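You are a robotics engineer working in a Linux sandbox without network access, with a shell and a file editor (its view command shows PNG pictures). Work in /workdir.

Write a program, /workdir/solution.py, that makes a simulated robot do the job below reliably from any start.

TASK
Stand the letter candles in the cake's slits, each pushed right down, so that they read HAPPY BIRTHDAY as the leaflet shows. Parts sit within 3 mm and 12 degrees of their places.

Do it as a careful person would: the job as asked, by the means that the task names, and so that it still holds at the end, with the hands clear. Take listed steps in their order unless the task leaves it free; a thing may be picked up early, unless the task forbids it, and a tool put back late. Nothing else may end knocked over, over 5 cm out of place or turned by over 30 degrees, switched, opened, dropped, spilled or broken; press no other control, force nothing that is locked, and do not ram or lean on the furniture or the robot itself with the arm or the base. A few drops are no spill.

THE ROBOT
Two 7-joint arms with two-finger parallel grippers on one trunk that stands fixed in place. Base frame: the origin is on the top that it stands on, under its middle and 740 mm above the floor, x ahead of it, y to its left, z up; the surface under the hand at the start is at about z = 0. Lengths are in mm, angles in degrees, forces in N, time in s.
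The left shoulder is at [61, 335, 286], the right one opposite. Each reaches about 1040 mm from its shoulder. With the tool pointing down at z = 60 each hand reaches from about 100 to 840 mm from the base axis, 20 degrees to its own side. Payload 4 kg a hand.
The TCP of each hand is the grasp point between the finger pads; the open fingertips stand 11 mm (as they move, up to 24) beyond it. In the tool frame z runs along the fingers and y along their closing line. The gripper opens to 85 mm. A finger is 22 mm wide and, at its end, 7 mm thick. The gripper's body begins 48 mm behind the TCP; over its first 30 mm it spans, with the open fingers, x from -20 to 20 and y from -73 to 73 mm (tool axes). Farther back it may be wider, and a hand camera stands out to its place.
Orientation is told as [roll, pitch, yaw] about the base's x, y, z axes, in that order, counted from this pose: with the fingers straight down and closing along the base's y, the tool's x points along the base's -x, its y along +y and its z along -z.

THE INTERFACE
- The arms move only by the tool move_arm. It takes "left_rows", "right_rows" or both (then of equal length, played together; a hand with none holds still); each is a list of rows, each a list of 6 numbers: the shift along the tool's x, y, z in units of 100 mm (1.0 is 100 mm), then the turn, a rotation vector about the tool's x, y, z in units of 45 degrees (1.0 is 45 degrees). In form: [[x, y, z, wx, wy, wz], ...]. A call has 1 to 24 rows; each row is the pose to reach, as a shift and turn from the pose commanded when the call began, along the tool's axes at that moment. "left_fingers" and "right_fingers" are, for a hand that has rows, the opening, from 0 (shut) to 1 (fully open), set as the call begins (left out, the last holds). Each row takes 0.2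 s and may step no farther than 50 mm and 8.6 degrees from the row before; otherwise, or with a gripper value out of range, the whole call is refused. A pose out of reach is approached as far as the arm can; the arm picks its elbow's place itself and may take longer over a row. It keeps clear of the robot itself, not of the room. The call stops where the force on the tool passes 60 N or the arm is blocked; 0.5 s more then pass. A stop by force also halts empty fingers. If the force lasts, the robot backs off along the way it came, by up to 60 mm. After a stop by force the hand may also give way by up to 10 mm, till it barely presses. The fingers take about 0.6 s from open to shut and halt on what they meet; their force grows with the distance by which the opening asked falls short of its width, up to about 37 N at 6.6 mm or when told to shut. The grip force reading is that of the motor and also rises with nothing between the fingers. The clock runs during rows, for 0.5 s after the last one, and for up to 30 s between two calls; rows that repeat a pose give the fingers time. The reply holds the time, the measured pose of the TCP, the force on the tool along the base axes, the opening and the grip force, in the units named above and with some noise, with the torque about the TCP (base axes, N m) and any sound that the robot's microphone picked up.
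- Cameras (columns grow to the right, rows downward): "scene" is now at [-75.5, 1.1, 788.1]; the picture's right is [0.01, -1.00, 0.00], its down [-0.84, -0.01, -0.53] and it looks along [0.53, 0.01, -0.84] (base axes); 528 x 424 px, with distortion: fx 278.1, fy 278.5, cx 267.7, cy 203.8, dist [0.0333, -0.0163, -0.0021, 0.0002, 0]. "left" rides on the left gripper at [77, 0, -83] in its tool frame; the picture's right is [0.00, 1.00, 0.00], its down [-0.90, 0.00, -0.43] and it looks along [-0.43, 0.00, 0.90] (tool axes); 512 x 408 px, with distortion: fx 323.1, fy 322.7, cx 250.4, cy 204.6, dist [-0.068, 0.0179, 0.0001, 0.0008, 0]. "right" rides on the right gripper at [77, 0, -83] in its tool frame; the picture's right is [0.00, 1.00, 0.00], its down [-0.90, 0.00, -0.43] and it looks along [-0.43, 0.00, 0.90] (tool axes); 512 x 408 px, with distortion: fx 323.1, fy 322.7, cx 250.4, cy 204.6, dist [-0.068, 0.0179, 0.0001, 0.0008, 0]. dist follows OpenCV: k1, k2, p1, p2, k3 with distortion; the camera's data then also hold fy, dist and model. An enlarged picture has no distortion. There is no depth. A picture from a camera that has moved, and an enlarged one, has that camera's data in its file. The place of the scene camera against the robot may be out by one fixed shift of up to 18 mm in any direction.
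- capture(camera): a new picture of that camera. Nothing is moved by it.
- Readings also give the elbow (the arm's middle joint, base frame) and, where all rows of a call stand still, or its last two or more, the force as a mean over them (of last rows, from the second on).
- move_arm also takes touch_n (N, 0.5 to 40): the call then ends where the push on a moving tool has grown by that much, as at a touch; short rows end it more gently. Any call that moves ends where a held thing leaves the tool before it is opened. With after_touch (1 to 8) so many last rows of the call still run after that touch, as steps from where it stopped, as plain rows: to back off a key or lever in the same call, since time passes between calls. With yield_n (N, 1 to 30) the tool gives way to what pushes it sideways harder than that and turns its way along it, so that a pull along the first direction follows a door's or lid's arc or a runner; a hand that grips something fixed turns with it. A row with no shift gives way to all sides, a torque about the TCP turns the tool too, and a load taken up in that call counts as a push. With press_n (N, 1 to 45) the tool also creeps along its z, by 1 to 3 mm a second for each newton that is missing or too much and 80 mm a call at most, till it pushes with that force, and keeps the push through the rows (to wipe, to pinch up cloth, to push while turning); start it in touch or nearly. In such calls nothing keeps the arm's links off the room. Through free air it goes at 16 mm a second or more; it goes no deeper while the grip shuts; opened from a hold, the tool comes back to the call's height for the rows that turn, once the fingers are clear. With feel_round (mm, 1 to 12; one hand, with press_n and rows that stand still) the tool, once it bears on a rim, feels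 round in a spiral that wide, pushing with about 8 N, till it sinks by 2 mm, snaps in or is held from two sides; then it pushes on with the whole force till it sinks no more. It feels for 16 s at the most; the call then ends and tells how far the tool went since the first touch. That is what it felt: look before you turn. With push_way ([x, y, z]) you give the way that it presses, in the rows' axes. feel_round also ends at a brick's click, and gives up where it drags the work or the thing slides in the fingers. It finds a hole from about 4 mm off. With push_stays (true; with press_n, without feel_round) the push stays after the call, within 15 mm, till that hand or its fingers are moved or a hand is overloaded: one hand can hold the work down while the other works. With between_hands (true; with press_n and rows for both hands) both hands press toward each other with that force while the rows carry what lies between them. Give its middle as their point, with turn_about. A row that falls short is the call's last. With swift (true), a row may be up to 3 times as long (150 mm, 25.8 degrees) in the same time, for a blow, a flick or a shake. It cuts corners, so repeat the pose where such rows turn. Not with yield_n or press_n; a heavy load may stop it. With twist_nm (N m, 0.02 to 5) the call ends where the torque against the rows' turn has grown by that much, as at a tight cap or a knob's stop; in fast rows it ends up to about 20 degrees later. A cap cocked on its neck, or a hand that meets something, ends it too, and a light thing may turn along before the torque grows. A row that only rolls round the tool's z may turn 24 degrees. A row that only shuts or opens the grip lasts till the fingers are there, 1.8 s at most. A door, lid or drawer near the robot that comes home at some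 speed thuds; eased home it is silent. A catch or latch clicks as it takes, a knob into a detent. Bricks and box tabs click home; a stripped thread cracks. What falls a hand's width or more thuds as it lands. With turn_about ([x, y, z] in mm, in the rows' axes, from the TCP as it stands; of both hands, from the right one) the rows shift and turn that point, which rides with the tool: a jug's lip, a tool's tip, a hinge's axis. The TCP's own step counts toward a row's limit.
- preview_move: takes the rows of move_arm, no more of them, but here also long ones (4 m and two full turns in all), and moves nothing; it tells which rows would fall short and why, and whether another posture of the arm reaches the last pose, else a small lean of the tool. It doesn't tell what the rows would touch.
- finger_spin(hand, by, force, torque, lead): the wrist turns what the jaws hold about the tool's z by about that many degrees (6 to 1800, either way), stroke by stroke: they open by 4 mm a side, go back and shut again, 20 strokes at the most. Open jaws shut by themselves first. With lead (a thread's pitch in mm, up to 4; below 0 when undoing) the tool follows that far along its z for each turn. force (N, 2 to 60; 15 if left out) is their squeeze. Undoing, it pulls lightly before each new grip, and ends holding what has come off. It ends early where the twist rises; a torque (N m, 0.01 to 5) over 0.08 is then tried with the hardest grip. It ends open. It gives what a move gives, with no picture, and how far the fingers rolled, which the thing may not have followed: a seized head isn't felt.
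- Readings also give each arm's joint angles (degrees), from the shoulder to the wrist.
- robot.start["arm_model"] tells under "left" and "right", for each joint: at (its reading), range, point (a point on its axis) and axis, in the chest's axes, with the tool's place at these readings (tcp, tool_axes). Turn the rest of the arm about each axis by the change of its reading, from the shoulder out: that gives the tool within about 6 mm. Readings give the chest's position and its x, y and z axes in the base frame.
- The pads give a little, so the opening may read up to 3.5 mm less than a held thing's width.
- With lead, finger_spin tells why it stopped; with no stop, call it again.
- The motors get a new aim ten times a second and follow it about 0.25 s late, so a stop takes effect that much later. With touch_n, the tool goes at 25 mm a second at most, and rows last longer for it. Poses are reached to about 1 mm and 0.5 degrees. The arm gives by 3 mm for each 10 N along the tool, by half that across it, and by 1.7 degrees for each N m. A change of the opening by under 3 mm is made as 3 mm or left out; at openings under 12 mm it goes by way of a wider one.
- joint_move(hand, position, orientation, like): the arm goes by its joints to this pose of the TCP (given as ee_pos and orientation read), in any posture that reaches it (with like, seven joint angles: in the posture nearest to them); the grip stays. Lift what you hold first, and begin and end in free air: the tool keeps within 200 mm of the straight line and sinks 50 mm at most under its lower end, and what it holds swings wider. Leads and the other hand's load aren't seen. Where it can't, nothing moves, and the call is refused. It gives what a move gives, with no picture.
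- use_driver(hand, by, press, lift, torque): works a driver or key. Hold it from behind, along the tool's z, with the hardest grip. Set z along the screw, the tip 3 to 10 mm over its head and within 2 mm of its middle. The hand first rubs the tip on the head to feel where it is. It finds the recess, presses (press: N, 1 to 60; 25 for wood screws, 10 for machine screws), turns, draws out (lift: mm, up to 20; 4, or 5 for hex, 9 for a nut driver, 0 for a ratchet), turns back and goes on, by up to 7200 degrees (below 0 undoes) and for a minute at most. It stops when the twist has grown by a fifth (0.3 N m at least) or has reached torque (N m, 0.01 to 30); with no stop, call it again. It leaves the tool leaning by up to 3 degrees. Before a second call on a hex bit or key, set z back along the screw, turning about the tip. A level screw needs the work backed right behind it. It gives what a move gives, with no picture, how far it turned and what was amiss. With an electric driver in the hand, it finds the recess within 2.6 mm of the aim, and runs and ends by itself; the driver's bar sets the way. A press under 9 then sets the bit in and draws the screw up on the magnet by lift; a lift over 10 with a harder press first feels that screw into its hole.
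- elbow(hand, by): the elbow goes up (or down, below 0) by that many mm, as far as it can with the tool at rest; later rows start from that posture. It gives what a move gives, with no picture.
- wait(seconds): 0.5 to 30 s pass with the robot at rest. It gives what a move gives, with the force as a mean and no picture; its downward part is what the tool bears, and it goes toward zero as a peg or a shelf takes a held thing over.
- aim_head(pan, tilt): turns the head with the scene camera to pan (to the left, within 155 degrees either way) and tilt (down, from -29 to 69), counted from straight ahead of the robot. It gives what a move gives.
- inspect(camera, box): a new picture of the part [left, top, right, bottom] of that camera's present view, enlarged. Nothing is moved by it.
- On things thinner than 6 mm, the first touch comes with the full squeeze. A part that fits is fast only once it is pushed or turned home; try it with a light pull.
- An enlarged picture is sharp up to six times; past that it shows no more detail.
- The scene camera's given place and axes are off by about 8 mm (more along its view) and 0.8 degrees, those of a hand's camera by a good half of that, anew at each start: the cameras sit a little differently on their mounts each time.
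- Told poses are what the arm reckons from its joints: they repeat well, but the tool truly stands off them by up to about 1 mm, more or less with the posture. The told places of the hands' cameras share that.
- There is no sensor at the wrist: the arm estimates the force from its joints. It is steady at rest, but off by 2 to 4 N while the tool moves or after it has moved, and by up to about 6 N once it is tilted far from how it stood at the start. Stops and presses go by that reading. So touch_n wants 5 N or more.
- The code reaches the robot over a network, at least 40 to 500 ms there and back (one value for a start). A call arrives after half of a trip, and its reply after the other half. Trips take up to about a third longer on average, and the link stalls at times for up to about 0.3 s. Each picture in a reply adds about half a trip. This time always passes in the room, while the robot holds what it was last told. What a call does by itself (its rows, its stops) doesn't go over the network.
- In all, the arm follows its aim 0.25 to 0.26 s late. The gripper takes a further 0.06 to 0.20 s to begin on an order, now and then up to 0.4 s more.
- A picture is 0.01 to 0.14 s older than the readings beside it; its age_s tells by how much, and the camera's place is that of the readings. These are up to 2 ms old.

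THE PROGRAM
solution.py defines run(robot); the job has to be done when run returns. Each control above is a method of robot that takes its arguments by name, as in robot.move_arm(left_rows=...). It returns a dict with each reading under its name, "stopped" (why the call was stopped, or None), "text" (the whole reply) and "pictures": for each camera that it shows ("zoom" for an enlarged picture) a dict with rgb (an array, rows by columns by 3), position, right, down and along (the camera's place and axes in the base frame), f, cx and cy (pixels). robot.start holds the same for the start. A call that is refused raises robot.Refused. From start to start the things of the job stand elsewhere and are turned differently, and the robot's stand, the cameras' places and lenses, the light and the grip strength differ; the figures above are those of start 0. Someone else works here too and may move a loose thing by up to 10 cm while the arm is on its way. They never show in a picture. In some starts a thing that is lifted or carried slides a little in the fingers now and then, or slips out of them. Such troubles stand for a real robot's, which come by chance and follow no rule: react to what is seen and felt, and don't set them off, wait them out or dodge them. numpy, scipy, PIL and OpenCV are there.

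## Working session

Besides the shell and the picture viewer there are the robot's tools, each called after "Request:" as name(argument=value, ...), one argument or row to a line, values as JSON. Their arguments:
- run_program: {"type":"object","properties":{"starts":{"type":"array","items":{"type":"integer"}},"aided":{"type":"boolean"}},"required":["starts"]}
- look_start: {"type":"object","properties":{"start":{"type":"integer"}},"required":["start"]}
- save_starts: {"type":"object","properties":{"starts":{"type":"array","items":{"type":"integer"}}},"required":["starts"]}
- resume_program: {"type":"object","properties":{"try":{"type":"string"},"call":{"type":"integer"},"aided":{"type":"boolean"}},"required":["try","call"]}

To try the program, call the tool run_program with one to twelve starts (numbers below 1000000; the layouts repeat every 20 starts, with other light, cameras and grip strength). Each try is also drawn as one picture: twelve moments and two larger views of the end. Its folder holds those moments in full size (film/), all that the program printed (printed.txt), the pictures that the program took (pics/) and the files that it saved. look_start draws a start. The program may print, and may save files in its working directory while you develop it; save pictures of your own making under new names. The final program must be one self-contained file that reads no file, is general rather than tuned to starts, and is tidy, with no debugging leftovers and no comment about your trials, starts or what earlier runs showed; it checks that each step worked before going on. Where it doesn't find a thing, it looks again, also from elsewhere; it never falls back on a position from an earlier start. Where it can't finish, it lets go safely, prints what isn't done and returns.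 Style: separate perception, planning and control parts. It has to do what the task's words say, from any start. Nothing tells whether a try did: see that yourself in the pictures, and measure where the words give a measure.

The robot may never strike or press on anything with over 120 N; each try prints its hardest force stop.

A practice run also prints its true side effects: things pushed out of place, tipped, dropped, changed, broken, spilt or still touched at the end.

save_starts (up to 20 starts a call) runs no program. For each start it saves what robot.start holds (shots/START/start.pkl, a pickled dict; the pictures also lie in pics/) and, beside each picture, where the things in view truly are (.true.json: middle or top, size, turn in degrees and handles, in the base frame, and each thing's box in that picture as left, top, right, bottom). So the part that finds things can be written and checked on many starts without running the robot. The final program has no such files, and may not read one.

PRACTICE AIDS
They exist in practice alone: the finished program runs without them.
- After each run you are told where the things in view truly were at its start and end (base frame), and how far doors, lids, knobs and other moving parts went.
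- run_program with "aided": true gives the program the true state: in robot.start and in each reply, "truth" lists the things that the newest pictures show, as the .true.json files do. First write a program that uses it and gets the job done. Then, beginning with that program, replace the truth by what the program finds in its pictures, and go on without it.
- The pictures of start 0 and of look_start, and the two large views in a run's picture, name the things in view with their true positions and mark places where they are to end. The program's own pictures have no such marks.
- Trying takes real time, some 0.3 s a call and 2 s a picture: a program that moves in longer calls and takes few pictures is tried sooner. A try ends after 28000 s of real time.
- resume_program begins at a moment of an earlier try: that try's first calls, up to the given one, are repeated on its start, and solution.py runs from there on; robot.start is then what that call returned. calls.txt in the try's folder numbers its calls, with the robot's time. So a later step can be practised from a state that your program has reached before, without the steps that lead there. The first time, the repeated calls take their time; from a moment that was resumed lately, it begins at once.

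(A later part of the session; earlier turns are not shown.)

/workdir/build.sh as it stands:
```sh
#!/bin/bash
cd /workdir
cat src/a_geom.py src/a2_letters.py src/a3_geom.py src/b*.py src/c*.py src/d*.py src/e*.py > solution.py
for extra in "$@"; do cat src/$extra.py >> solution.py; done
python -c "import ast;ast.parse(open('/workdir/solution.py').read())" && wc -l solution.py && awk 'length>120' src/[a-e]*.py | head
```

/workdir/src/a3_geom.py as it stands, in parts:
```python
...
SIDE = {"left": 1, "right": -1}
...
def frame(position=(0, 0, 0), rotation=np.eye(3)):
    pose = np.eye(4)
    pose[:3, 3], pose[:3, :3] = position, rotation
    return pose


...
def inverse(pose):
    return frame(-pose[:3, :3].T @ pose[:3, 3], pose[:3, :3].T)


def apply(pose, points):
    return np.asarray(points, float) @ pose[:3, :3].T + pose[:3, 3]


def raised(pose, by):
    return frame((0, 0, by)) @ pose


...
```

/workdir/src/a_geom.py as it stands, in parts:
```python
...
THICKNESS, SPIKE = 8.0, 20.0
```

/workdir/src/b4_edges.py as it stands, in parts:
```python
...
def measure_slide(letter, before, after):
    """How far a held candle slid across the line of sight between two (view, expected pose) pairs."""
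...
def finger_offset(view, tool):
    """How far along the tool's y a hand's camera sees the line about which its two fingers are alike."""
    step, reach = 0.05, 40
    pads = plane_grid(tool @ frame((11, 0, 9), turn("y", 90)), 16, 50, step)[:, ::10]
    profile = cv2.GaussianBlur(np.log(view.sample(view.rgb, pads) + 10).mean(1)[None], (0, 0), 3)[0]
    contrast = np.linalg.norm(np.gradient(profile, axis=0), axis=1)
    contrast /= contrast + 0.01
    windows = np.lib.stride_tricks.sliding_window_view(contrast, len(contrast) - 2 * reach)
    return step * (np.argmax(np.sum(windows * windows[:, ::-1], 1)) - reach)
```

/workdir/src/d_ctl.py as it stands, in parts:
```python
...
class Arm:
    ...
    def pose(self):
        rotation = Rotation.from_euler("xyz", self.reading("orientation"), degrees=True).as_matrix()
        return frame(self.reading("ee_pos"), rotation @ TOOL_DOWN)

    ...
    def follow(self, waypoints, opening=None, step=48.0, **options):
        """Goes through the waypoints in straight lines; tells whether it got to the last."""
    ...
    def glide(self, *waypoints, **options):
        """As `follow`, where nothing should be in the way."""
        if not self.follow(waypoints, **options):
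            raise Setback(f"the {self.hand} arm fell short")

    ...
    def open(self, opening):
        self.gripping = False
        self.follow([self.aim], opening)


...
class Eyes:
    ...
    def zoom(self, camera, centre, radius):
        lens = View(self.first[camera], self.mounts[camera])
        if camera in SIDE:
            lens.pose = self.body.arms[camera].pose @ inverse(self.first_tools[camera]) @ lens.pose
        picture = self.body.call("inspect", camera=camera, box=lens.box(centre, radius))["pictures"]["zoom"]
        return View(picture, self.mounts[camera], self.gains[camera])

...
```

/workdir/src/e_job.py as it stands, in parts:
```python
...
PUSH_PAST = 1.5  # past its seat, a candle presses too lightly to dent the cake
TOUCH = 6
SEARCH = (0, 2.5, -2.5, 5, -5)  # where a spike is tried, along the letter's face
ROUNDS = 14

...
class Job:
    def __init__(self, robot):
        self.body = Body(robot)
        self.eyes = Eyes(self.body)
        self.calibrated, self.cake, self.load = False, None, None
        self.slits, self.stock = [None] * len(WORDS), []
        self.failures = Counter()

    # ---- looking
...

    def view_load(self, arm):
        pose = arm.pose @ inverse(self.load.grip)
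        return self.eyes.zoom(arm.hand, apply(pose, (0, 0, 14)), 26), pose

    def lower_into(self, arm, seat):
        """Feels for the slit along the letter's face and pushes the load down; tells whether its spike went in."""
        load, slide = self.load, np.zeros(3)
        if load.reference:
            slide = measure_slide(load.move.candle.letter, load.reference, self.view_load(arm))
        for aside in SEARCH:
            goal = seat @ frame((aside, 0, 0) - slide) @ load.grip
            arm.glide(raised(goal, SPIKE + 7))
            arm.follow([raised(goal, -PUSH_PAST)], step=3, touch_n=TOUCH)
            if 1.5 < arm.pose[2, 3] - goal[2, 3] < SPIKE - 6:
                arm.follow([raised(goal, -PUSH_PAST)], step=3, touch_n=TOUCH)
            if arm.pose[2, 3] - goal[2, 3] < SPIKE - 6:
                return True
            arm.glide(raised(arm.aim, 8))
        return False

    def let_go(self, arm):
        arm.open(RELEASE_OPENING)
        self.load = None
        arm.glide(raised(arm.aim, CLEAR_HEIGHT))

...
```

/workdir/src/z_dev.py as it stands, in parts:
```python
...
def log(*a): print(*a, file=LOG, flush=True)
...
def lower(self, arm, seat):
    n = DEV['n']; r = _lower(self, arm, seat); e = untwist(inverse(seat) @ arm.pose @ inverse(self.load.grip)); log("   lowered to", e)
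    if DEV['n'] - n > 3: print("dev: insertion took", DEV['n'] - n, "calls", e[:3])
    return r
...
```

```bash
cd /workdir && python - <<'E'
def sub(f,a,b):
    s=open(f).read(); assert a in s,(f,a); open(f,'w').write(s.replace(a,b,1))
def rep(f,a,b,new):
    s=open(f).read(); i=s.index(a); j=s.index(b,i) if b else len(s); open(f,'w').write(s[:i]+new+s[j:])
J='src/e_job.py';D='src/d_ctl.py'
sub('src/b4_edges.py','16, 50, step)','16, 28, step)')
sub('src/b4_edges.py','''"""How far along the tool's y a hand's camera sees the line about which its two fingers are alike."""''','''"""Where along the tool's y a hand's camera sees the middle between its shut fingers."""''')
sub(D,'''        """As `follow`, where nothing should be in the way."""
        if not self.follow(waypoints, **options):''','''        """As `follow`, where nothing should be in the way; it ends at rest."""
        if not self.follow([*waypoints, waypoints[-1], waypoints[-1]], **options):''')
sub(J,"SEARCH = (0, 2.5, -2.5, 5, -5)  # where a spike is tried, along the letter's face\n","SEARCH = [(0, 0), (0, 1.2), (0, -1.2), (2.5, 0), (-2.5, 0), (5, 0), (-5, 0)]  # where round a slit a spike is tried\n")
sub(J,"        self.failures = Counter()\n","        self.failures, self.finger_offsets = Counter(), {hand: [] for hand in SIDE}\n")
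rep(J,"    def view_load(","    def let_go(",'''    def view_load(self, arm):
        """A close view of the load with the pose that it should have; notes where the fingers are seen."""
        view = self.eyes.zoom(arm.hand, apply(arm.pose @ inverse(self.load.grip), (0, 0, 14)), 26)
        self.finger_offsets[arm.hand].append(finger_offset(view, arm.pose))
        return view, arm.pose @ inverse(self.load.grip)

    def lower_into(self, arm, seat):
        """Feels for the slit and pushes the load down in it; tells whether its spike went in."""
        load, now = self.load, self.view_load(arm)
        slide = measure_slide(load.move.candle.letter, load.reference or now, now)
        grip = frame(-slide) @ load.grip @ frame((0, -np.median(self.finger_offsets[arm.hand]), 0))
        for aside in SEARCH:
            goal = seat @ frame((*aside, 0)) @ grip
            arm.glide(raised(goal, SPIKE + 6))
            arm.follow([raised(goal, -PUSH_PAST)], step=1.6, touch_n=TOUCH)
            if 1.5 < arm.pose[2, 3] - goal[2, 3] < SPIKE - 6:
                arm.follow([raised(goal, -PUSH_PAST)], step=1.6, touch_n=TOUCH)
            if arm.pose[2, 3] - goal[2, 3] < SPIKE - 6:
                return True
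        return False

''')
Z='src/z_dev.py'
sub(Z,"log(\"   lowered to\", e)","log(\"   lowered to\", e, 'fingers', np.round(np.median(self.finger_offsets[arm.hand]), 2), np.round(self.finger_offsets[arm.hand][-1], 2))")
E
./build.sh z_dev
```

```text
1190 solution.py
```

Request:
run_program(
  starts=[108,109,110,111,112,113,114,117],
  aided=true,
)

```text
start 108: the program ran to its end; ended at 499 s after 326 calls; force stops 0; side effects: none; picture: runs/012_start108/film.png
truly, at the start (base frame, mm): birthday cake middle [256.0, -73.0, 34.0], turned -73.0 degrees; red letter candle middle [288.0, 293.0, 34.0], turned -90.0 degrees; yellow letter candle middle [288.0, 249.0, 34.0], turned -90.0 degrees; pink letter candle middle [288.0, 205.0, 34.0], turned -90.0 degrees; green letter candle middle [288.0, 161.0, 34.0], turned -90.0 degrees; red letter candle middle [208.0, 293.0, 34.0], turned -90.0 degrees; blue letter candle middle [208.0, 249.0, 34.0], turned -90.0 degrees; orange letter candle middle [208.0, 205.0, 34.0], turned -90.0 degrees; yellow letter candle middle [265.0, -319.0, 34.0], turned -87.0 degrees; white letter candle middle [268.0, -364.0, 34.0], turned -87.0 degrees; purple letter candle middle [270.0, -407.0, 34.0], turned -87.0 degrees; orange letter candle middle [273.0, -451.0, 34.0], turned -87.0 degrees; teal letter candle middle [185.0, -324.0, 34.0], turned -87.0 degrees; green letter candle middle [188.0, -368.0, 34.0], turned -87.0 degrees; candle leaflet middle [517.0, 145.0, 133.0], turned -91.0 degrees; icing leaflet middle [537.0, -303.0, 133.0], turned -90.0 degrees
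truly, at the end (base frame, mm): birthday cake middle [257.0, -74.0, 34.0], turned -73.0 degrees; red letter candle middle [269.0, -7.0, 70.0], turned -73.0 degrees; yellow letter candle middle [287.0, -64.0, 70.0], turned -73.0 degrees; pink letter candle middle [213.0, -41.0, 70.0], turned -73.0 degrees; green letter candle middle [305.0, -122.0, 70.0], turned -73.0 degrees; red letter candle middle [230.0, -98.0, 70.0], turned -72.0 degrees; blue letter candle middle [195.0, 17.0, 70.0], turned -72.0 degrees; orange letter candle middle [248.0, -155.0, 70.0], turned -73.0 degrees; yellow letter candle middle [296.0, -93.0, 70.0], turned -73.0 degrees; white letter candle middle [239.0, -126.0, 70.0], turned -73.0 degrees; purple letter candle middle [204.0, -12.0, 70.0], turned -73.0 degrees; orange letter candle middle [278.0, -36.0, 70.0], turned -73.0 degrees; teal letter candle middle [222.0, -69.0, 70.0], turned -73.0 degrees; green letter candle middle [257.0, -184.0, 70.0], turned -72.0 degrees; teal t-shirt middle [329.0, -705.0, 35.0], its own corners (two of the hem, then the upper outer ends) [[410.0, -710.0, 2.0], [334.0, -728.0, 1.0], [313.0, -607.0, 1.0], [390.0, -778.0, 3.0]], the middle of its top edge [237.0, -653.0, 2.0], 17% lying open; red tea towel middle [267.0, 446.0, 23.0], its own corners [[150.0, 516.0, 35.0], [175.0, 364.0, 53.0], [369.0, 374.0, 39.0], [386.0, 511.0, 16.0]], 21% lying open
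326 All candles are seated: HAPPY BIRTHDAY.

start 109: the program ran to its end; ended at 575 s after 321 calls; force stops 0; side effects: none; picture: runs/012_start109/film.png
truly, at the start (base frame, mm): birthday cake middle [366.0, -72.0, 34.0], turned -89.0 degrees; red letter candle middle [325.0, 286.0, 34.0], turned -97.0 degrees; yellow letter candle middle [320.0, 242.0, 34.0], turned -97.0 degrees; pink letter candle middle [314.0, 198.0, 34.0], turned -97.0 degrees; green letter candle middle [308.0, 155.0, 34.0], turned -97.0 degrees; red letter candle middle [246.0, 296.0, 34.0], turned -97.0 degrees; blue letter candle middle [240.0, 252.0, 34.0], turned -97.0 degrees; orange letter candle middle [235.0, 209.0, 34.0], turned -97.0 degrees; yellow letter candle middle [352.0, -311.0, 34.0], turned -105.0 degrees; white letter candle middle [341.0, -354.0, 34.0], turned -105.0 degrees; purple letter candle middle [329.0, -396.0, 34.0], turned -105.0 degrees; orange letter candle middle [318.0, -438.0, 34.0], turned -105.0 degrees; icing leaflet middle [587.0, -303.0, 133.0], turned -90.0 degrees; candle leaflet middle [587.0, 157.0, 133.0], turned -90.0 degrees; walnut candle block middle [296.0, -364.0, 14.0], turned -105.0 degrees; light switch rocker middle [684.0, 320.0, 453.0], turned to 7.0 degrees (shut -7.0, open 7.0)
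truly, at the end (base frame, mm): birthday cake middle [366.0, -71.0, 34.0], turned -90.0 degrees; red letter candle middle [397.0, -11.0, 70.0], turned -89.0 degrees; yellow letter candle middle [398.0, -101.0, 70.0], turned -90.0 degrees; pink letter candle middle [333.0, -27.0, 70.0], turned -89.0 degrees; green letter candle middle [398.0, -131.0, 70.0], turned -90.0 degrees; red letter candle middle [334.0, -87.0, 70.0], turned -89.0 degrees; blue letter candle middle [333.0, 33.0, 70.0], turned -89.0 degrees; orange letter candle middle [334.0, -147.0, 70.0], turned -89.0 degrees; yellow letter candle middle [397.0, -71.0, 70.0], turned -89.0 degrees; white letter candle middle [334.0, -117.0, 70.0], turned -89.0 degrees; purple letter candle middle [333.0, 3.0, 70.0], turned -89.0 degrees; orange letter candle middle [397.0, -41.0, 70.0], turned -90.0 degrees; teal letter candle middle [334.0, -57.0, 70.0], turned -90.0 degrees; green letter candle middle [334.0, -176.0, 70.0], turned -90.0 degrees; teal t-shirt middle [379.0, -705.0, 35.0], its own corners (two of the hem, then the upper outer ends) [[460.0, -709.0, 2.0], [384.0, -728.0, 1.0], [363.0, -606.0, 1.0], [440.0, -778.0, 3.0]], the middle of its top edge [287.0, -652.0, 2.0], 17% lying open; red tea towel middle [317.0, 446.0, 23.0], its own corners [[200.0, 516.0, 35.0], [225.0, 364.0, 53.0], [419.0, 374.0, 39.0], [436.0, 511.0, 16.0]], 21% lying open
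truly, parts that move: light switch rocker turns from -7 (shut) to 7 (open) degrees: 7 at the start, 7 to 7 on the way, 7 at the end
321 All candles are seated: HAPPY BIRTHDAY.

start 110: the program ran to its end; ended at 523 s after 321 calls; force stops 0; side effects: none; picture: runs/012_start110/film.png
truly, at the start (base frame, mm): birthday cake middle [220.0, -79.0, 34.0], turned -82.0 degrees; red letter candle middle [276.0, 280.0, 34.0], turned -92.0 degrees; yellow letter candle middle [275.0, 237.0, 34.0], turned -92.0 degrees; pink letter candle middle [274.0, 192.0, 34.0], turned -92.0 degrees; green letter candle middle [273.0, 148.0, 34.0], turned -92.0 degrees; red letter candle middle [196.0, 282.0, 34.0], turned -92.0 degrees; blue letter candle middle [195.0, 238.0, 34.0], turned -92.0 degrees; orange letter candle middle [194.0, 194.0, 34.0], turned -92.0 degrees; yellow letter candle middle [283.0, -322.0, 34.0], turned -97.0 degrees; white letter candle middle [278.0, -366.0, 34.0], turned -97.0 degrees; purple letter candle middle [273.0, -409.0, 34.0], turned -97.0 degrees; orange letter candle middle [267.0, -453.0, 34.0], turned -97.0 degrees; teal letter candle middle [204.0, -312.0, 34.0], turned -97.0 degrees; green letter candle middle [199.0, -356.0, 34.0], turned -97.0 degrees; candle leaflet middle [517.0, 182.0, 133.0], turned -88.0 degrees; icing leaflet middle [537.0, -303.0, 133.0], turned -90.0 degrees
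truly, at the end (base frame, mm): birthday cake middle [220.0, -78.0, 34.0], turned -82.0 degrees; red letter candle middle [243.0, -15.0, 70.0], turned -82.0 degrees; yellow letter candle middle [251.0, -74.0, 70.0], turned -82.0 degrees; pink letter candle middle [182.0, -39.0, 70.0], turned -82.0 degrees; green letter candle middle [259.0, -134.0, 70.0], turned -82.0 degrees; red letter candle middle [190.0, -98.0, 70.0], turned -82.0 degrees; blue letter candle middle [174.0, 21.0, 70.0], turned -82.0 degrees; orange letter candle middle [198.0, -157.0, 70.0], turned -82.0 degrees; yellow letter candle middle [255.0, -104.0, 70.0], turned -82.0 degrees; white letter candle middle [194.0, -128.0, 70.0], turned -82.0 degrees; purple letter candle middle [178.0, -9.0, 70.0], turned -82.0 degrees; orange letter candle middle [248.0, -45.0, 70.0], turned -82.0 degrees; teal letter candle middle [186.0, -68.0, 70.0], turned -82.0 degrees; green letter candle middle [202.0, -187.0, 70.0], turned -82.0 degrees; teal t-shirt middle [329.0, -705.0, 35.0], its own corners (two of the hem, then the upper outer ends) [[410.0, -709.0, 2.0], [334.0, -728.0, 1.0], [313.0, -607.0, 1.0], [390.0, -778.0, 3.0]], the middle of its top edge [237.0, -652.0, 2.0], 17% lying open; red tea towel middle [267.0, 446.0, 23.0], its own corners [[150.0, 516.0, 35.0], [175.0, 364.0, 53.0], [369.0, 374.0, 39.0], [386.0, 511.0, 16.0]], 21% lying open
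321 All candles are seated: HAPPY BIRTHDAY.

start 111: the program ran to its end; ended at 596 s after 337 calls; force stops 0; side effects: none; picture: runs/012_start111/film.png
truly, at the start (base frame, mm): birthday cake middle [338.0, -116.0, 34.0], turned -92.0 degrees; red letter candle middle [338.0, 243.0, 34.0], turned -90.0 degrees; yellow letter candle middle [338.0, 199.0, 34.0], turned -90.0 degrees; pink letter candle middle [338.0, 155.0, 34.0], turned -90.0 degrees; green letter candle middle [338.0, 111.0, 34.0], turned -90.0 degrees; red letter candle middle [258.0, 243.0, 34.0], turned -90.0 degrees; blue letter candle middle [258.0, 199.0, 34.0], turned -90.0 degrees; orange letter candle middle [258.0, 155.0, 34.0], turned -90.0 degrees; yellow letter candle middle [325.0, -397.0, 34.0], turned -94.0 degrees; white letter candle middle [322.0, -441.0, 34.0], turned -94.0 degrees; purple letter candle middle [319.0, -485.0, 34.0], turned -94.0 degrees; orange letter candle middle [316.0, -528.0, 34.0], turned -94.0 degrees; teal letter candle middle [245.0, -391.0, 34.0], turned -94.0 degrees; green letter candle middle [242.0, -435.0, 34.0], turned -94.0 degrees; icing leaflet middle [587.0, -353.0, 133.0], turned -90.0 degrees; candle leaflet middle [576.0, 160.0, 133.0], turned -88.0 degrees
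truly, at the end (base frame, mm): birthday cake middle [338.0, -117.0, 34.0], turned -92.0 degrees; red letter candle middle [372.0, -58.0, 70.0], turned -92.0 degrees; yellow letter candle middle [370.0, -118.0, 70.0], turned -92.0 degrees; pink letter candle middle [308.0, -71.0, 70.0], turned -92.0 degrees; green letter candle middle [369.0, -178.0, 70.0], turned -92.0 degrees; red letter candle middle [306.0, -130.0, 70.0], turned -92.0 degrees; blue letter candle middle [310.0, -10.0, 70.0], turned -92.0 degrees; orange letter candle middle [371.0, -88.0, 70.0], turned -92.0 degrees; yellow letter candle middle [370.0, -147.0, 70.0], turned -92.0 degrees; white letter candle middle [305.0, -160.0, 70.0], turned -92.0 degrees; purple letter candle middle [309.0, -40.0, 70.0], turned -92.0 degrees; orange letter candle middle [304.0, -191.0, 70.0], turned -92.0 degrees; teal letter candle middle [307.0, -100.0, 70.0], turned -92.0 degrees; green letter candle middle [303.0, -221.0, 70.0], turned -92.0 degrees; walnut candle block middle [279.0, -460.0, 14.0], turned -94.0 degrees; teal t-shirt middle [379.0, -755.0, 35.0], its own corners (two of the hem, then the upper outer ends) [[460.0, -760.0, 2.0], [384.0, -778.0, 1.0], [363.0, -657.0, 1.0], [440.0, -828.0, 3.0]], the middle of its top edge [287.0, -703.0, 2.0], 17% lying open
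156 Looking again: the P doesn't look seated.
337 All candles are seated: HAPPY BIRTHDAY.

start 112: the program ran to its end; ended at 617 s after 334 calls; force stops 0; side effects: none; picture: runs/012_start112/film.png
truly, at the start (base frame, mm): birthday cake middle [335.0, -27.0, 34.0], turned -102.0 degrees; red letter candle middle [336.0, 360.0, 34.0], turned -87.0 degrees; yellow letter candle middle [338.0, 317.0, 34.0], turned -87.0 degrees; pink letter candle middle [341.0, 272.0, 34.0], turned -87.0 degrees; green letter candle middle [344.0, 229.0, 34.0], turned -87.0 degrees; red letter candle middle [256.0, 356.0, 34.0], turned -87.0 degrees; blue letter candle middle [259.0, 312.0, 34.0], turned -87.0 degrees; orange letter candle middle [261.0, 268.0, 34.0], turned -87.0 degrees; yellow letter candle middle [310.0, -276.0, 34.0], turned -74.0 degrees; white letter candle middle [322.0, -318.0, 34.0], turned -74.0 degrees; purple letter candle middle [334.0, -361.0, 34.0], turned -74.0 degrees; orange letter candle middle [346.0, -403.0, 34.0], turned -74.0 degrees; teal letter candle middle [233.0, -298.0, 34.0], turned -74.0 degrees; green letter candle middle [245.0, -340.0, 34.0], turned -74.0 degrees; candle leaflet middle [587.0, 207.0, 133.0], turned -90.0 degrees; icing leaflet middle [587.0, -253.0, 133.0], turned -90.0 degrees
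truly, at the end (base frame, mm): birthday cake middle [335.0, -27.0, 34.0], turned -102.0 degrees; red letter candle middle [379.0, 25.0, 70.0], turned -102.0 degrees; yellow letter candle middle [367.0, -34.0, 70.0], turned -102.0 degrees; pink letter candle middle [313.0, 23.0, 70.0], turned -102.0 degrees; green letter candle middle [354.0, -93.0, 70.0], turned -102.0 degrees; red letter candle middle [301.0, -35.0, 70.0], turned -102.0 degrees; blue letter candle middle [325.0, 82.0, 70.0], turned -102.0 degrees; orange letter candle middle [289.0, -94.0, 70.0], turned -102.0 degrees; yellow letter candle middle [361.0, -63.0, 70.0], turned -102.0 degrees; white letter candle middle [295.0, -65.0, 70.0], turned -102.0 degrees; purple letter candle middle [319.0, 53.0, 70.0], turned -101.0 degrees; orange letter candle middle [372.0, -4.0, 70.0], turned -102.0 degrees; teal letter candle middle [307.0, -6.0, 70.0], turned -102.0 degrees; green letter candle middle [283.0, -124.0, 70.0], turned -102.0 degrees; teal t-shirt middle [379.0, -655.0, 35.0], its own corners (two of the hem, then the upper outer ends) [[460.0, -659.0, 2.0], [384.0, -678.0, 1.0], [363.0, -556.0, 1.0], [440.0, -728.0, 3.0]], the middle of its top edge [287.0, -602.0, 2.0], 17% lying open; red tea towel middle [317.0, 496.0, 23.0], its own corners [[200.0, 566.0, 35.0], [225.0, 414.0, 53.0], [419.0, 424.0, 39.0], [436.0, 561.0, 16.0]], 21% lying open
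334 All candles are seated: HAPPY BIRTHDAY.

start 113: the program ran to its end; ended at 517 s after 330 calls; force stops 0; side effects: none; picture: runs/012_start113/film.png
truly, at the start (base frame, mm): birthday cake middle [296.0, 13.0, 34.0], turned -91.0 degrees; red letter candle middle [281.0, 393.0, 34.0], turned -84.0 degrees; yellow letter candle middle [286.0, 350.0, 34.0], turned -84.0 degrees; pink letter candle middle [291.0, 305.0, 34.0], turned -84.0 degrees; green letter candle middle [296.0, 262.0, 34.0], turned -84.0 degrees; red letter candle middle [202.0, 384.0, 34.0], turned -84.0 degrees; blue letter candle middle [206.0, 341.0, 34.0], turned -84.0 degrees; orange letter candle middle [211.0, 297.0, 34.0], turned -84.0 degrees; yellow letter candle middle [256.0, -219.0, 34.0], turned -86.0 degrees; white letter candle middle [259.0, -263.0, 34.0], turned -86.0 degrees; purple letter candle middle [262.0, -307.0, 34.0], turned -86.0 degrees; orange letter candle middle [266.0, -351.0, 34.0], turned -86.0 degrees; teal letter candle middle [176.0, -225.0, 34.0], turned -86.0 degrees; green letter candle middle [179.0, -269.0, 34.0], turned -86.0 degrees; candle leaflet middle [529.0, 248.0, 133.0], turned -89.0 degrees; icing leaflet middle [537.0, -203.0, 133.0], turned -90.0 degrees
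truly, at the end (base frame, mm): birthday cake middle [296.0, 13.0, 34.0], turned -91.0 degrees; red letter candle middle [329.0, 72.0, 70.0], turned -91.0 degrees; yellow letter candle middle [328.0, -17.0, 70.0], turned -91.0 degrees; pink letter candle middle [265.0, 58.0, 70.0], turned -91.0 degrees; green letter candle middle [327.0, -48.0, 70.0], turned -91.0 degrees; red letter candle middle [263.0, -1.0, 70.0], turned -91.0 degrees; blue letter candle middle [265.0, 118.0, 70.0], turned -91.0 degrees; orange letter candle middle [262.0, -62.0, 70.0], turned -91.0 degrees; yellow letter candle middle [328.0, 12.0, 70.0], turned -91.0 degrees; white letter candle middle [263.0, -31.0, 70.0], turned -91.0 degrees; purple letter candle middle [265.0, 88.0, 70.0], turned -91.0 degrees; orange letter candle middle [328.0, 42.0, 70.0], turned -91.0 degrees; teal letter candle middle [264.0, 29.0, 70.0], turned -91.0 degrees; green letter candle middle [263.0, -92.0, 70.0], turned -91.0 degrees; teal t-shirt middle [329.0, -605.0, 35.0], its own corners (two of the hem, then the upper outer ends) [[410.0, -609.0, 2.0], [334.0, -628.0, 1.0], [313.0, -507.0, 1.0], [390.0, -678.0, 3.0]], the middle of its top edge [237.0, -552.0, 2.0], 17% lying open; red tea towel middle [267.0, 546.0, 23.0], its own corners [[150.0, 616.0, 35.0], [175.0, 464.0, 53.0], [369.0, 474.0, 39.0], [386.0, 611.0, 16.0]], 21% lying open
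330 All candles are seated: HAPPY BIRTHDAY.

start 114: the program ran to its end; ended at 530 s after 326 calls; force stops 0; side effects: none; picture: runs/012_start114/film.png
truly, at the start (base frame, mm): birthday cake middle [309.0, -90.0, 34.0], turned 20.0 degrees; red letter candle middle [365.0, 278.0, 34.0], turned -87.0 degrees; yellow letter candle middle [367.0, 235.0, 34.0], turned -87.0 degrees; pink letter candle middle [369.0, 190.0, 34.0], turned -87.0 degrees; green letter candle middle [372.0, 146.0, 34.0], turned -87.0 degrees; red letter candle middle [285.0, 274.0, 34.0], turned -87.0 degrees; blue letter candle middle [287.0, 230.0, 34.0], turned -87.0 degrees; orange letter candle middle [289.0, 186.0, 34.0], turned -87.0 degrees; yellow letter candle middle [368.0, -322.0, 34.0], turned -94.0 degrees; white letter candle middle [365.0, -366.0, 34.0], turned -94.0 degrees; purple letter candle middle [362.0, -410.0, 34.0], turned -94.0 degrees; orange letter candle middle [359.0, -453.0, 34.0], turned -94.0 degrees; teal letter candle middle [288.0, -316.0, 34.0], turned -94.0 degrees; green letter candle middle [285.0, -360.0, 34.0], turned -94.0 degrees; candle leaflet middle [624.0, 209.0, 133.0], turned -89.0 degrees; beech candle block middle [328.0, 210.0, 14.0], turned -87.0 degrees
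truly, at the end (base frame, mm): birthday cake middle [309.0, -90.0, 34.0], turned 20.0 degrees; red letter candle middle [242.0, -81.0, 70.0], turned 20.0 degrees; yellow letter candle middle [298.0, -60.0, 70.0], turned 20.0 degrees; pink letter candle middle [279.0, -135.0, 70.0], turned 20.0 degrees; green letter candle middle [355.0, -39.0, 70.0], turned 20.0 degrees; red letter candle middle [335.0, -115.0, 70.0], turned 20.0 degrees; blue letter candle middle [222.0, -156.0, 70.0], turned 20.0 degrees; orange letter candle middle [270.0, -70.0, 70.0], turned 20.0 degrees; yellow letter candle middle [327.0, -49.0, 70.0], turned 20.0 degrees; white letter candle middle [362.0, -104.0, 70.0], turned 20.0 degrees; purple letter candle middle [250.0, -146.0, 70.0], turned 20.0 degrees; orange letter candle middle [391.0, -94.0, 70.0], turned 20.0 degrees; teal letter candle middle [306.0, -125.0, 70.0], turned 20.0 degrees; green letter candle middle [419.0, -84.0, 70.0], turned 20.0 degrees; teal t-shirt middle [429.0, -705.0, 35.0], its own corners (two of the hem, then the upper outer ends) [[510.0, -709.0, 2.0], [434.0, -728.0, 1.0], [413.0, -606.0, 1.0], [490.0, -778.0, 3.0]], the middle of its top edge [337.0, -652.0, 2.0], 17% lying open; red tea towel middle [367.0, 446.0, 23.0], its own corners [[250.0, 516.0, 35.0], [275.0, 364.0, 53.0], [469.0, 374.0, 39.0], [486.0, 511.0, 16.0]], 21% lying open
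326 All candles are seated: HAPPY BIRTHDAY.

start 117: the program ran to its end; ended at 597 s after 336 calls; force stops 0; side effects: none; picture: runs/012_start117/film.png
truly, at the start (base frame, mm): birthday cake middle [338.0, 5.0, 34.0], turned 168.0 degrees; red letter candle middle [399.0, 381.0, 34.0], turned -105.0 degrees; yellow letter candle middle [388.0, 339.0, 34.0], turned -105.0 degrees; pink letter candle middle [376.0, 295.0, 34.0], turned -105.0 degrees; green letter candle middle [365.0, 253.0, 34.0], turned -105.0 degrees; red letter candle middle [321.0, 401.0, 34.0], turned -105.0 degrees; blue letter candle middle [310.0, 358.0, 34.0], turned -105.0 degrees; orange letter candle middle [299.0, 316.0, 34.0], turned -105.0 degrees; yellow letter candle middle [373.0, -250.0, 34.0], turned -91.0 degrees; white letter candle middle [373.0, -294.0, 34.0], turned -91.0 degrees; purple letter candle middle [372.0, -338.0, 34.0], turned -91.0 degrees; orange letter candle middle [371.0, -382.0, 34.0], turned -91.0 degrees; teal letter candle middle [293.0, -248.0, 34.0], turned -91.0 degrees; green letter candle middle [293.0, -292.0, 34.0], turned -91.0 degrees; icing leaflet middle [637.0, -203.0, 133.0], turned -90.0 degrees; candle leaflet middle [630.0, 252.0, 133.0], turned -91.0 degrees
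truly, at the end (base frame, mm): birthday cake middle [337.0, 4.0, 34.0], turned 167.0 degrees; red letter candle middle [389.0, -40.0, 70.0], turned 167.0 degrees; yellow letter candle middle [330.0, -27.0, 70.0], turned 167.0 degrees; pink letter candle middle [388.0, 26.0, 70.0], turned 167.0 degrees; green letter candle middle [272.0, -14.0, 70.0], turned 168.0 degrees; red letter candle middle [330.0, 39.0, 70.0], turned 167.0 degrees; blue letter candle middle [447.0, 13.0, 70.0], turned 167.0 degrees; orange letter candle middle [271.0, 52.0, 70.0], turned 167.0 degrees; yellow letter candle middle [301.0, -21.0, 70.0], turned 167.0 degrees; white letter candle middle [300.0, 45.0, 70.0], turned 167.0 degrees; purple letter candle middle [417.0, 19.0, 70.0], turned 167.0 degrees; orange letter candle middle [360.0, -33.0, 70.0], turned 167.0 degrees; teal letter candle middle [359.0, 32.0, 70.0], turned 167.0 degrees; green letter candle middle [242.0, 58.0, 70.0], turned 167.0 degrees; red tea towel middle [367.0, 546.0, 23.0], its own corners [[250.0, 616.0, 35.0], [275.0, 464.0, 53.0], [469.0, 474.0, 39.0], [486.0, 611.0, 16.0]], 21% lying open; blue washing tub middle [368.0, 542.0, 33.0], turned -90.0 degrees
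336 All candles are seated: HAPPY BIRTHDAY.
```

```bash
cd /workdir && ls && cat build.sh && wc -l src/*.py && cat src/a_geom.py src/a2_letters.py src/a3_geom.py
```

```text
base.py
build.sh
cal1.py
e1.py
e2.py
geo.py
inh.py
kin.py
lib.py
mont.py
my
pics
plantest.py
runs
shots
show.py
solution.py
src
src_old
start0
t1.py
t10.py
t11.py
t12.py
t13.py
t14.py
t15.py
t16.py
t17.py
t18.py
t19.py
t2.py
t20.py
t21.py
t22.py
t23.py
t24.py
t25.py
t26.py
t27.py
t28.py
t3.py
t4.py
t5.py
t6.py
t7.py
t8.py
t9.py
#!/bin/bash
cd /workdir
cat src/a_geom.py src/a2_letters.py src/a3_geom.py src/b*.py src/c*.py src/d*.py src/e*.py > solution.py
for extra in "$@"; do cat src/$extra.py >> solution.py; done
python -c "import ast;ast.parse(open('/workdir/solution.py').read())" && wc -l solution.py && awk 'length>120' src/[a-e]*.py | head
   32 src/a2_letters.py
   77 src/a3_geom.py
   26 src/a_geom.py
   69 src/b1_view.py
  133 src/b2_cake.py
   80 src/b3_candle.py
   84 src/b4_edges.py
   97 src/b5_find.py
  157 src/c_plan.py
  154 src/d_ctl.py
  217 src/e_job.py
   64 src/z_dev.py
 1190 total
"""Stands the letter candles in the cake's slits so that they read HAPPY BIRTHDAY.

Lengths are in mm, angles in degrees, forces in N. A pose is a 4 x 4 matrix in the base frame.
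The cake's frame lies in the middle of its top, with x along the writing and y away from the reader.
A candle's frame lies where its spike leaves the slit, with z up and x to the reader's right.
"""
import functools
import itertools
from collections import Counter
from dataclasses import dataclass

import cv2
import numpy as np
from scipy.optimize import least_squares
from scipy.spatial.transform import Rotation

# ================================================================ the things of the job

WORDS = "HAPPYBIRTHDAY"
STEPS = [(0, 1), (2, 3, 4), (5, 6, 7), (8, 9, 10), (11, 12)]  # the leaflet's steps, as slit numbers
SLITS = np.array([[30.0 * (i - 2), 32.0] for i in range(5)] + [[30.0 * (i - 3.5), -32.0] for i in range(8)])
CAKE_TOP, SEAT_HEIGHT = 62.5, 1.1
CAKE_SIZE, BOARD_SIZE = np.array([274.0, 156.0]), np.array([320.0, 200.0])
RING = np.array([8.35, 6.4])  # half axes of the cream ring round a slit
BLOCK_TOP, BLOCK_SIZE = 27.8, np.array([190.0, 140.0])
THICKNESS, SPIKE = 8.0, 20.0


def mirrored(half):
    return half + [(-x, z) for x, z in reversed(half)]


# Outlines of the letters, then of their holes: x to the reader's right of the spike, z above the foot.
OUTLINES = {
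    "H": [mirrored([(5.3, 13), (5.3, 2), (10.5, 2), (10.5, 30), (5.3, 30), (5.3, 18.2)])],
    "A": [mirrored([(3.9, 7.8), (5.5, 2), (10.7, 2), (3.1, 30)])],
    "Y": [mirrored([(2.6, 2), (2.6, 14.8), (11.5, 28), (8.8, 30), (6.7, 30), (0.1, 20)])],
    "I": [mirrored([(7.5, 2), (7.5, 7), (2.6, 7), (2.6, 25), (7.5, 25), (7.5, 30)])],
    "T": [mirrored([(2.6, 2), (2.6, 25), (10.5, 25), (10.5, 30)])],
    "P": [[(-10.5, 2), (-5.3, 2), (-5.3, 11.8), (1.8, 11.8), (7.6, 14.5), (10.2, 21), (7.5, 27.5), (2, 30),
           (-10.5, 30)],
          [(-5.3, 17), (2, 17), (4.6, 21), (2, 25), (-5.3, 25)]],
    "B": [[(-10.5, 2), (2, 2), (8, 4.3), (10.4, 10.5), (8.2, 16.5), (7, 18), (8.3, 22.5), (6.2, 28), (0.5, 30),
           (-10.5, 30)]],
    "R": [[(-10.5, 2), (-5.3, 2), (-5.3, 13), (-1, 13), (5.4, 2), (11.3, 2), (4.5, 14), (7.3, 15.6), (9.6, 22),
           (7.3, 28), (1.7, 30), (-10.5, 30)]],
    "D": [[(-10.5, 2), (-3, 2), (6.4, 5.8), (10.6, 16), (6.4, 26.2), (-3, 30), (-10.5, 30)],
          [(-5.3, 7), (2.5, 10), (5, 16), (2.5, 22), (-5.3, 25)]],
}

# Wax colours: hue and its leeway in degrees, least and most saturation, least brightness.
COLOURS = {
    "H": (3, 12, 0.47, 1.1, 40), "A": (27, 8, 0.62, 1.1, 55), "P": (50, 10, 0.55, 1.1, 45),
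    "Y": (110, 35, 0.28, 1.1, 28), "T": (175, 22, 0.30, 1.1, 35), "B": (218, 20, 0.40, 1.1, 35),
    "I": (275, 30, 0.26, 1.1, 32), "R": (338, 19, 0.24, 0.58, 52), "D": (0, 360, -0.1, 0.19, 58),
}
WOOD, CHOCOLATE, CREAM = (27, 20, 0.22, 0.62, 25), (10, 24, 0.12, 0.75, 0), (46, 16, 0.14, 0.48, 60)
CREAM_RGB = np.array([143.0, 135.0, 103.0])


# ================================================================ geometry

SIDE = {"left": 1, "right": -1}
OTHER = {"left": "right", "right": "left"}
TOOL_DOWN = np.diag([-1.0, 1.0, -1.0])


def frame(position=(0, 0, 0), rotation=np.eye(3)):
    pose = np.eye(4)
    pose[:3, 3], pose[:3, :3] = position, rotation
    return pose


def turn(axis, degrees):
    c, s = np.cos(np.radians(degrees)), np.sin(np.radians(degrees))
    i, j = {"x": (1, 2), "y": (2, 0), "z": (0, 1)}[axis]
    rotation = np.eye(3)
    rotation[i, i] = rotation[j, j] = c
    rotation[i, j], rotation[j, i] = -s, s
    return rotation


def upright(x, y, z, yaw):
    return frame((x, y, z), turn("z", yaw))


def twist(values):
    """The pose for a shift and a rotation vector."""
    return frame(values[:3], Rotation.from_rotvec(values[3:6], degrees=True).as_matrix())


def untwist(pose):
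    return np.r_[pose[:3, 3], Rotation.from_matrix(pose[:3, :3]).as_rotvec(degrees=True)]


def inverse(pose):
    return frame(-pose[:3, :3].T @ pose[:3, 3], pose[:3, :3].T)


def apply(pose, points):
    return np.asarray(points, float) @ pose[:3, :3].T + pose[:3, 3]


def raised(pose, by):
    return frame((0, 0, by)) @ pose


def gap(a, b):
    """The distance and the angle between two poses."""
    step = untwist(inverse(a) @ b)
    return np.linalg.norm(step[:3]), np.linalg.norm(step[3:])


def yaw_of(pose):
    return np.degrees(np.arctan2(pose[1, 0], pose[0, 0]))


def wrap(degrees):
    return (degrees + 180) % 360 - 180


def within(pose, size, points):
    """Whether points lie over the rectangle of that size round a pose."""
    return np.all(np.abs(apply(inverse(pose), points)[..., :2]) < np.asarray(size) / 2, -1)


def plane_grid(plane, width, height, step):
    x, y = (step * np.arange(-round(side / 2 / step), round(side / 2 / step) + 1) for side in (width, height))
    x, y = np.meshgrid(x, y)
    return apply(plane, np.stack([x, y, 0 * x], -1))


def seat_pose(cake, slit):
    """The pose of a candle that is pushed right down in that slit."""
    return cake @ frame((*SLITS[slit], SEAT_HEIGHT))
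```

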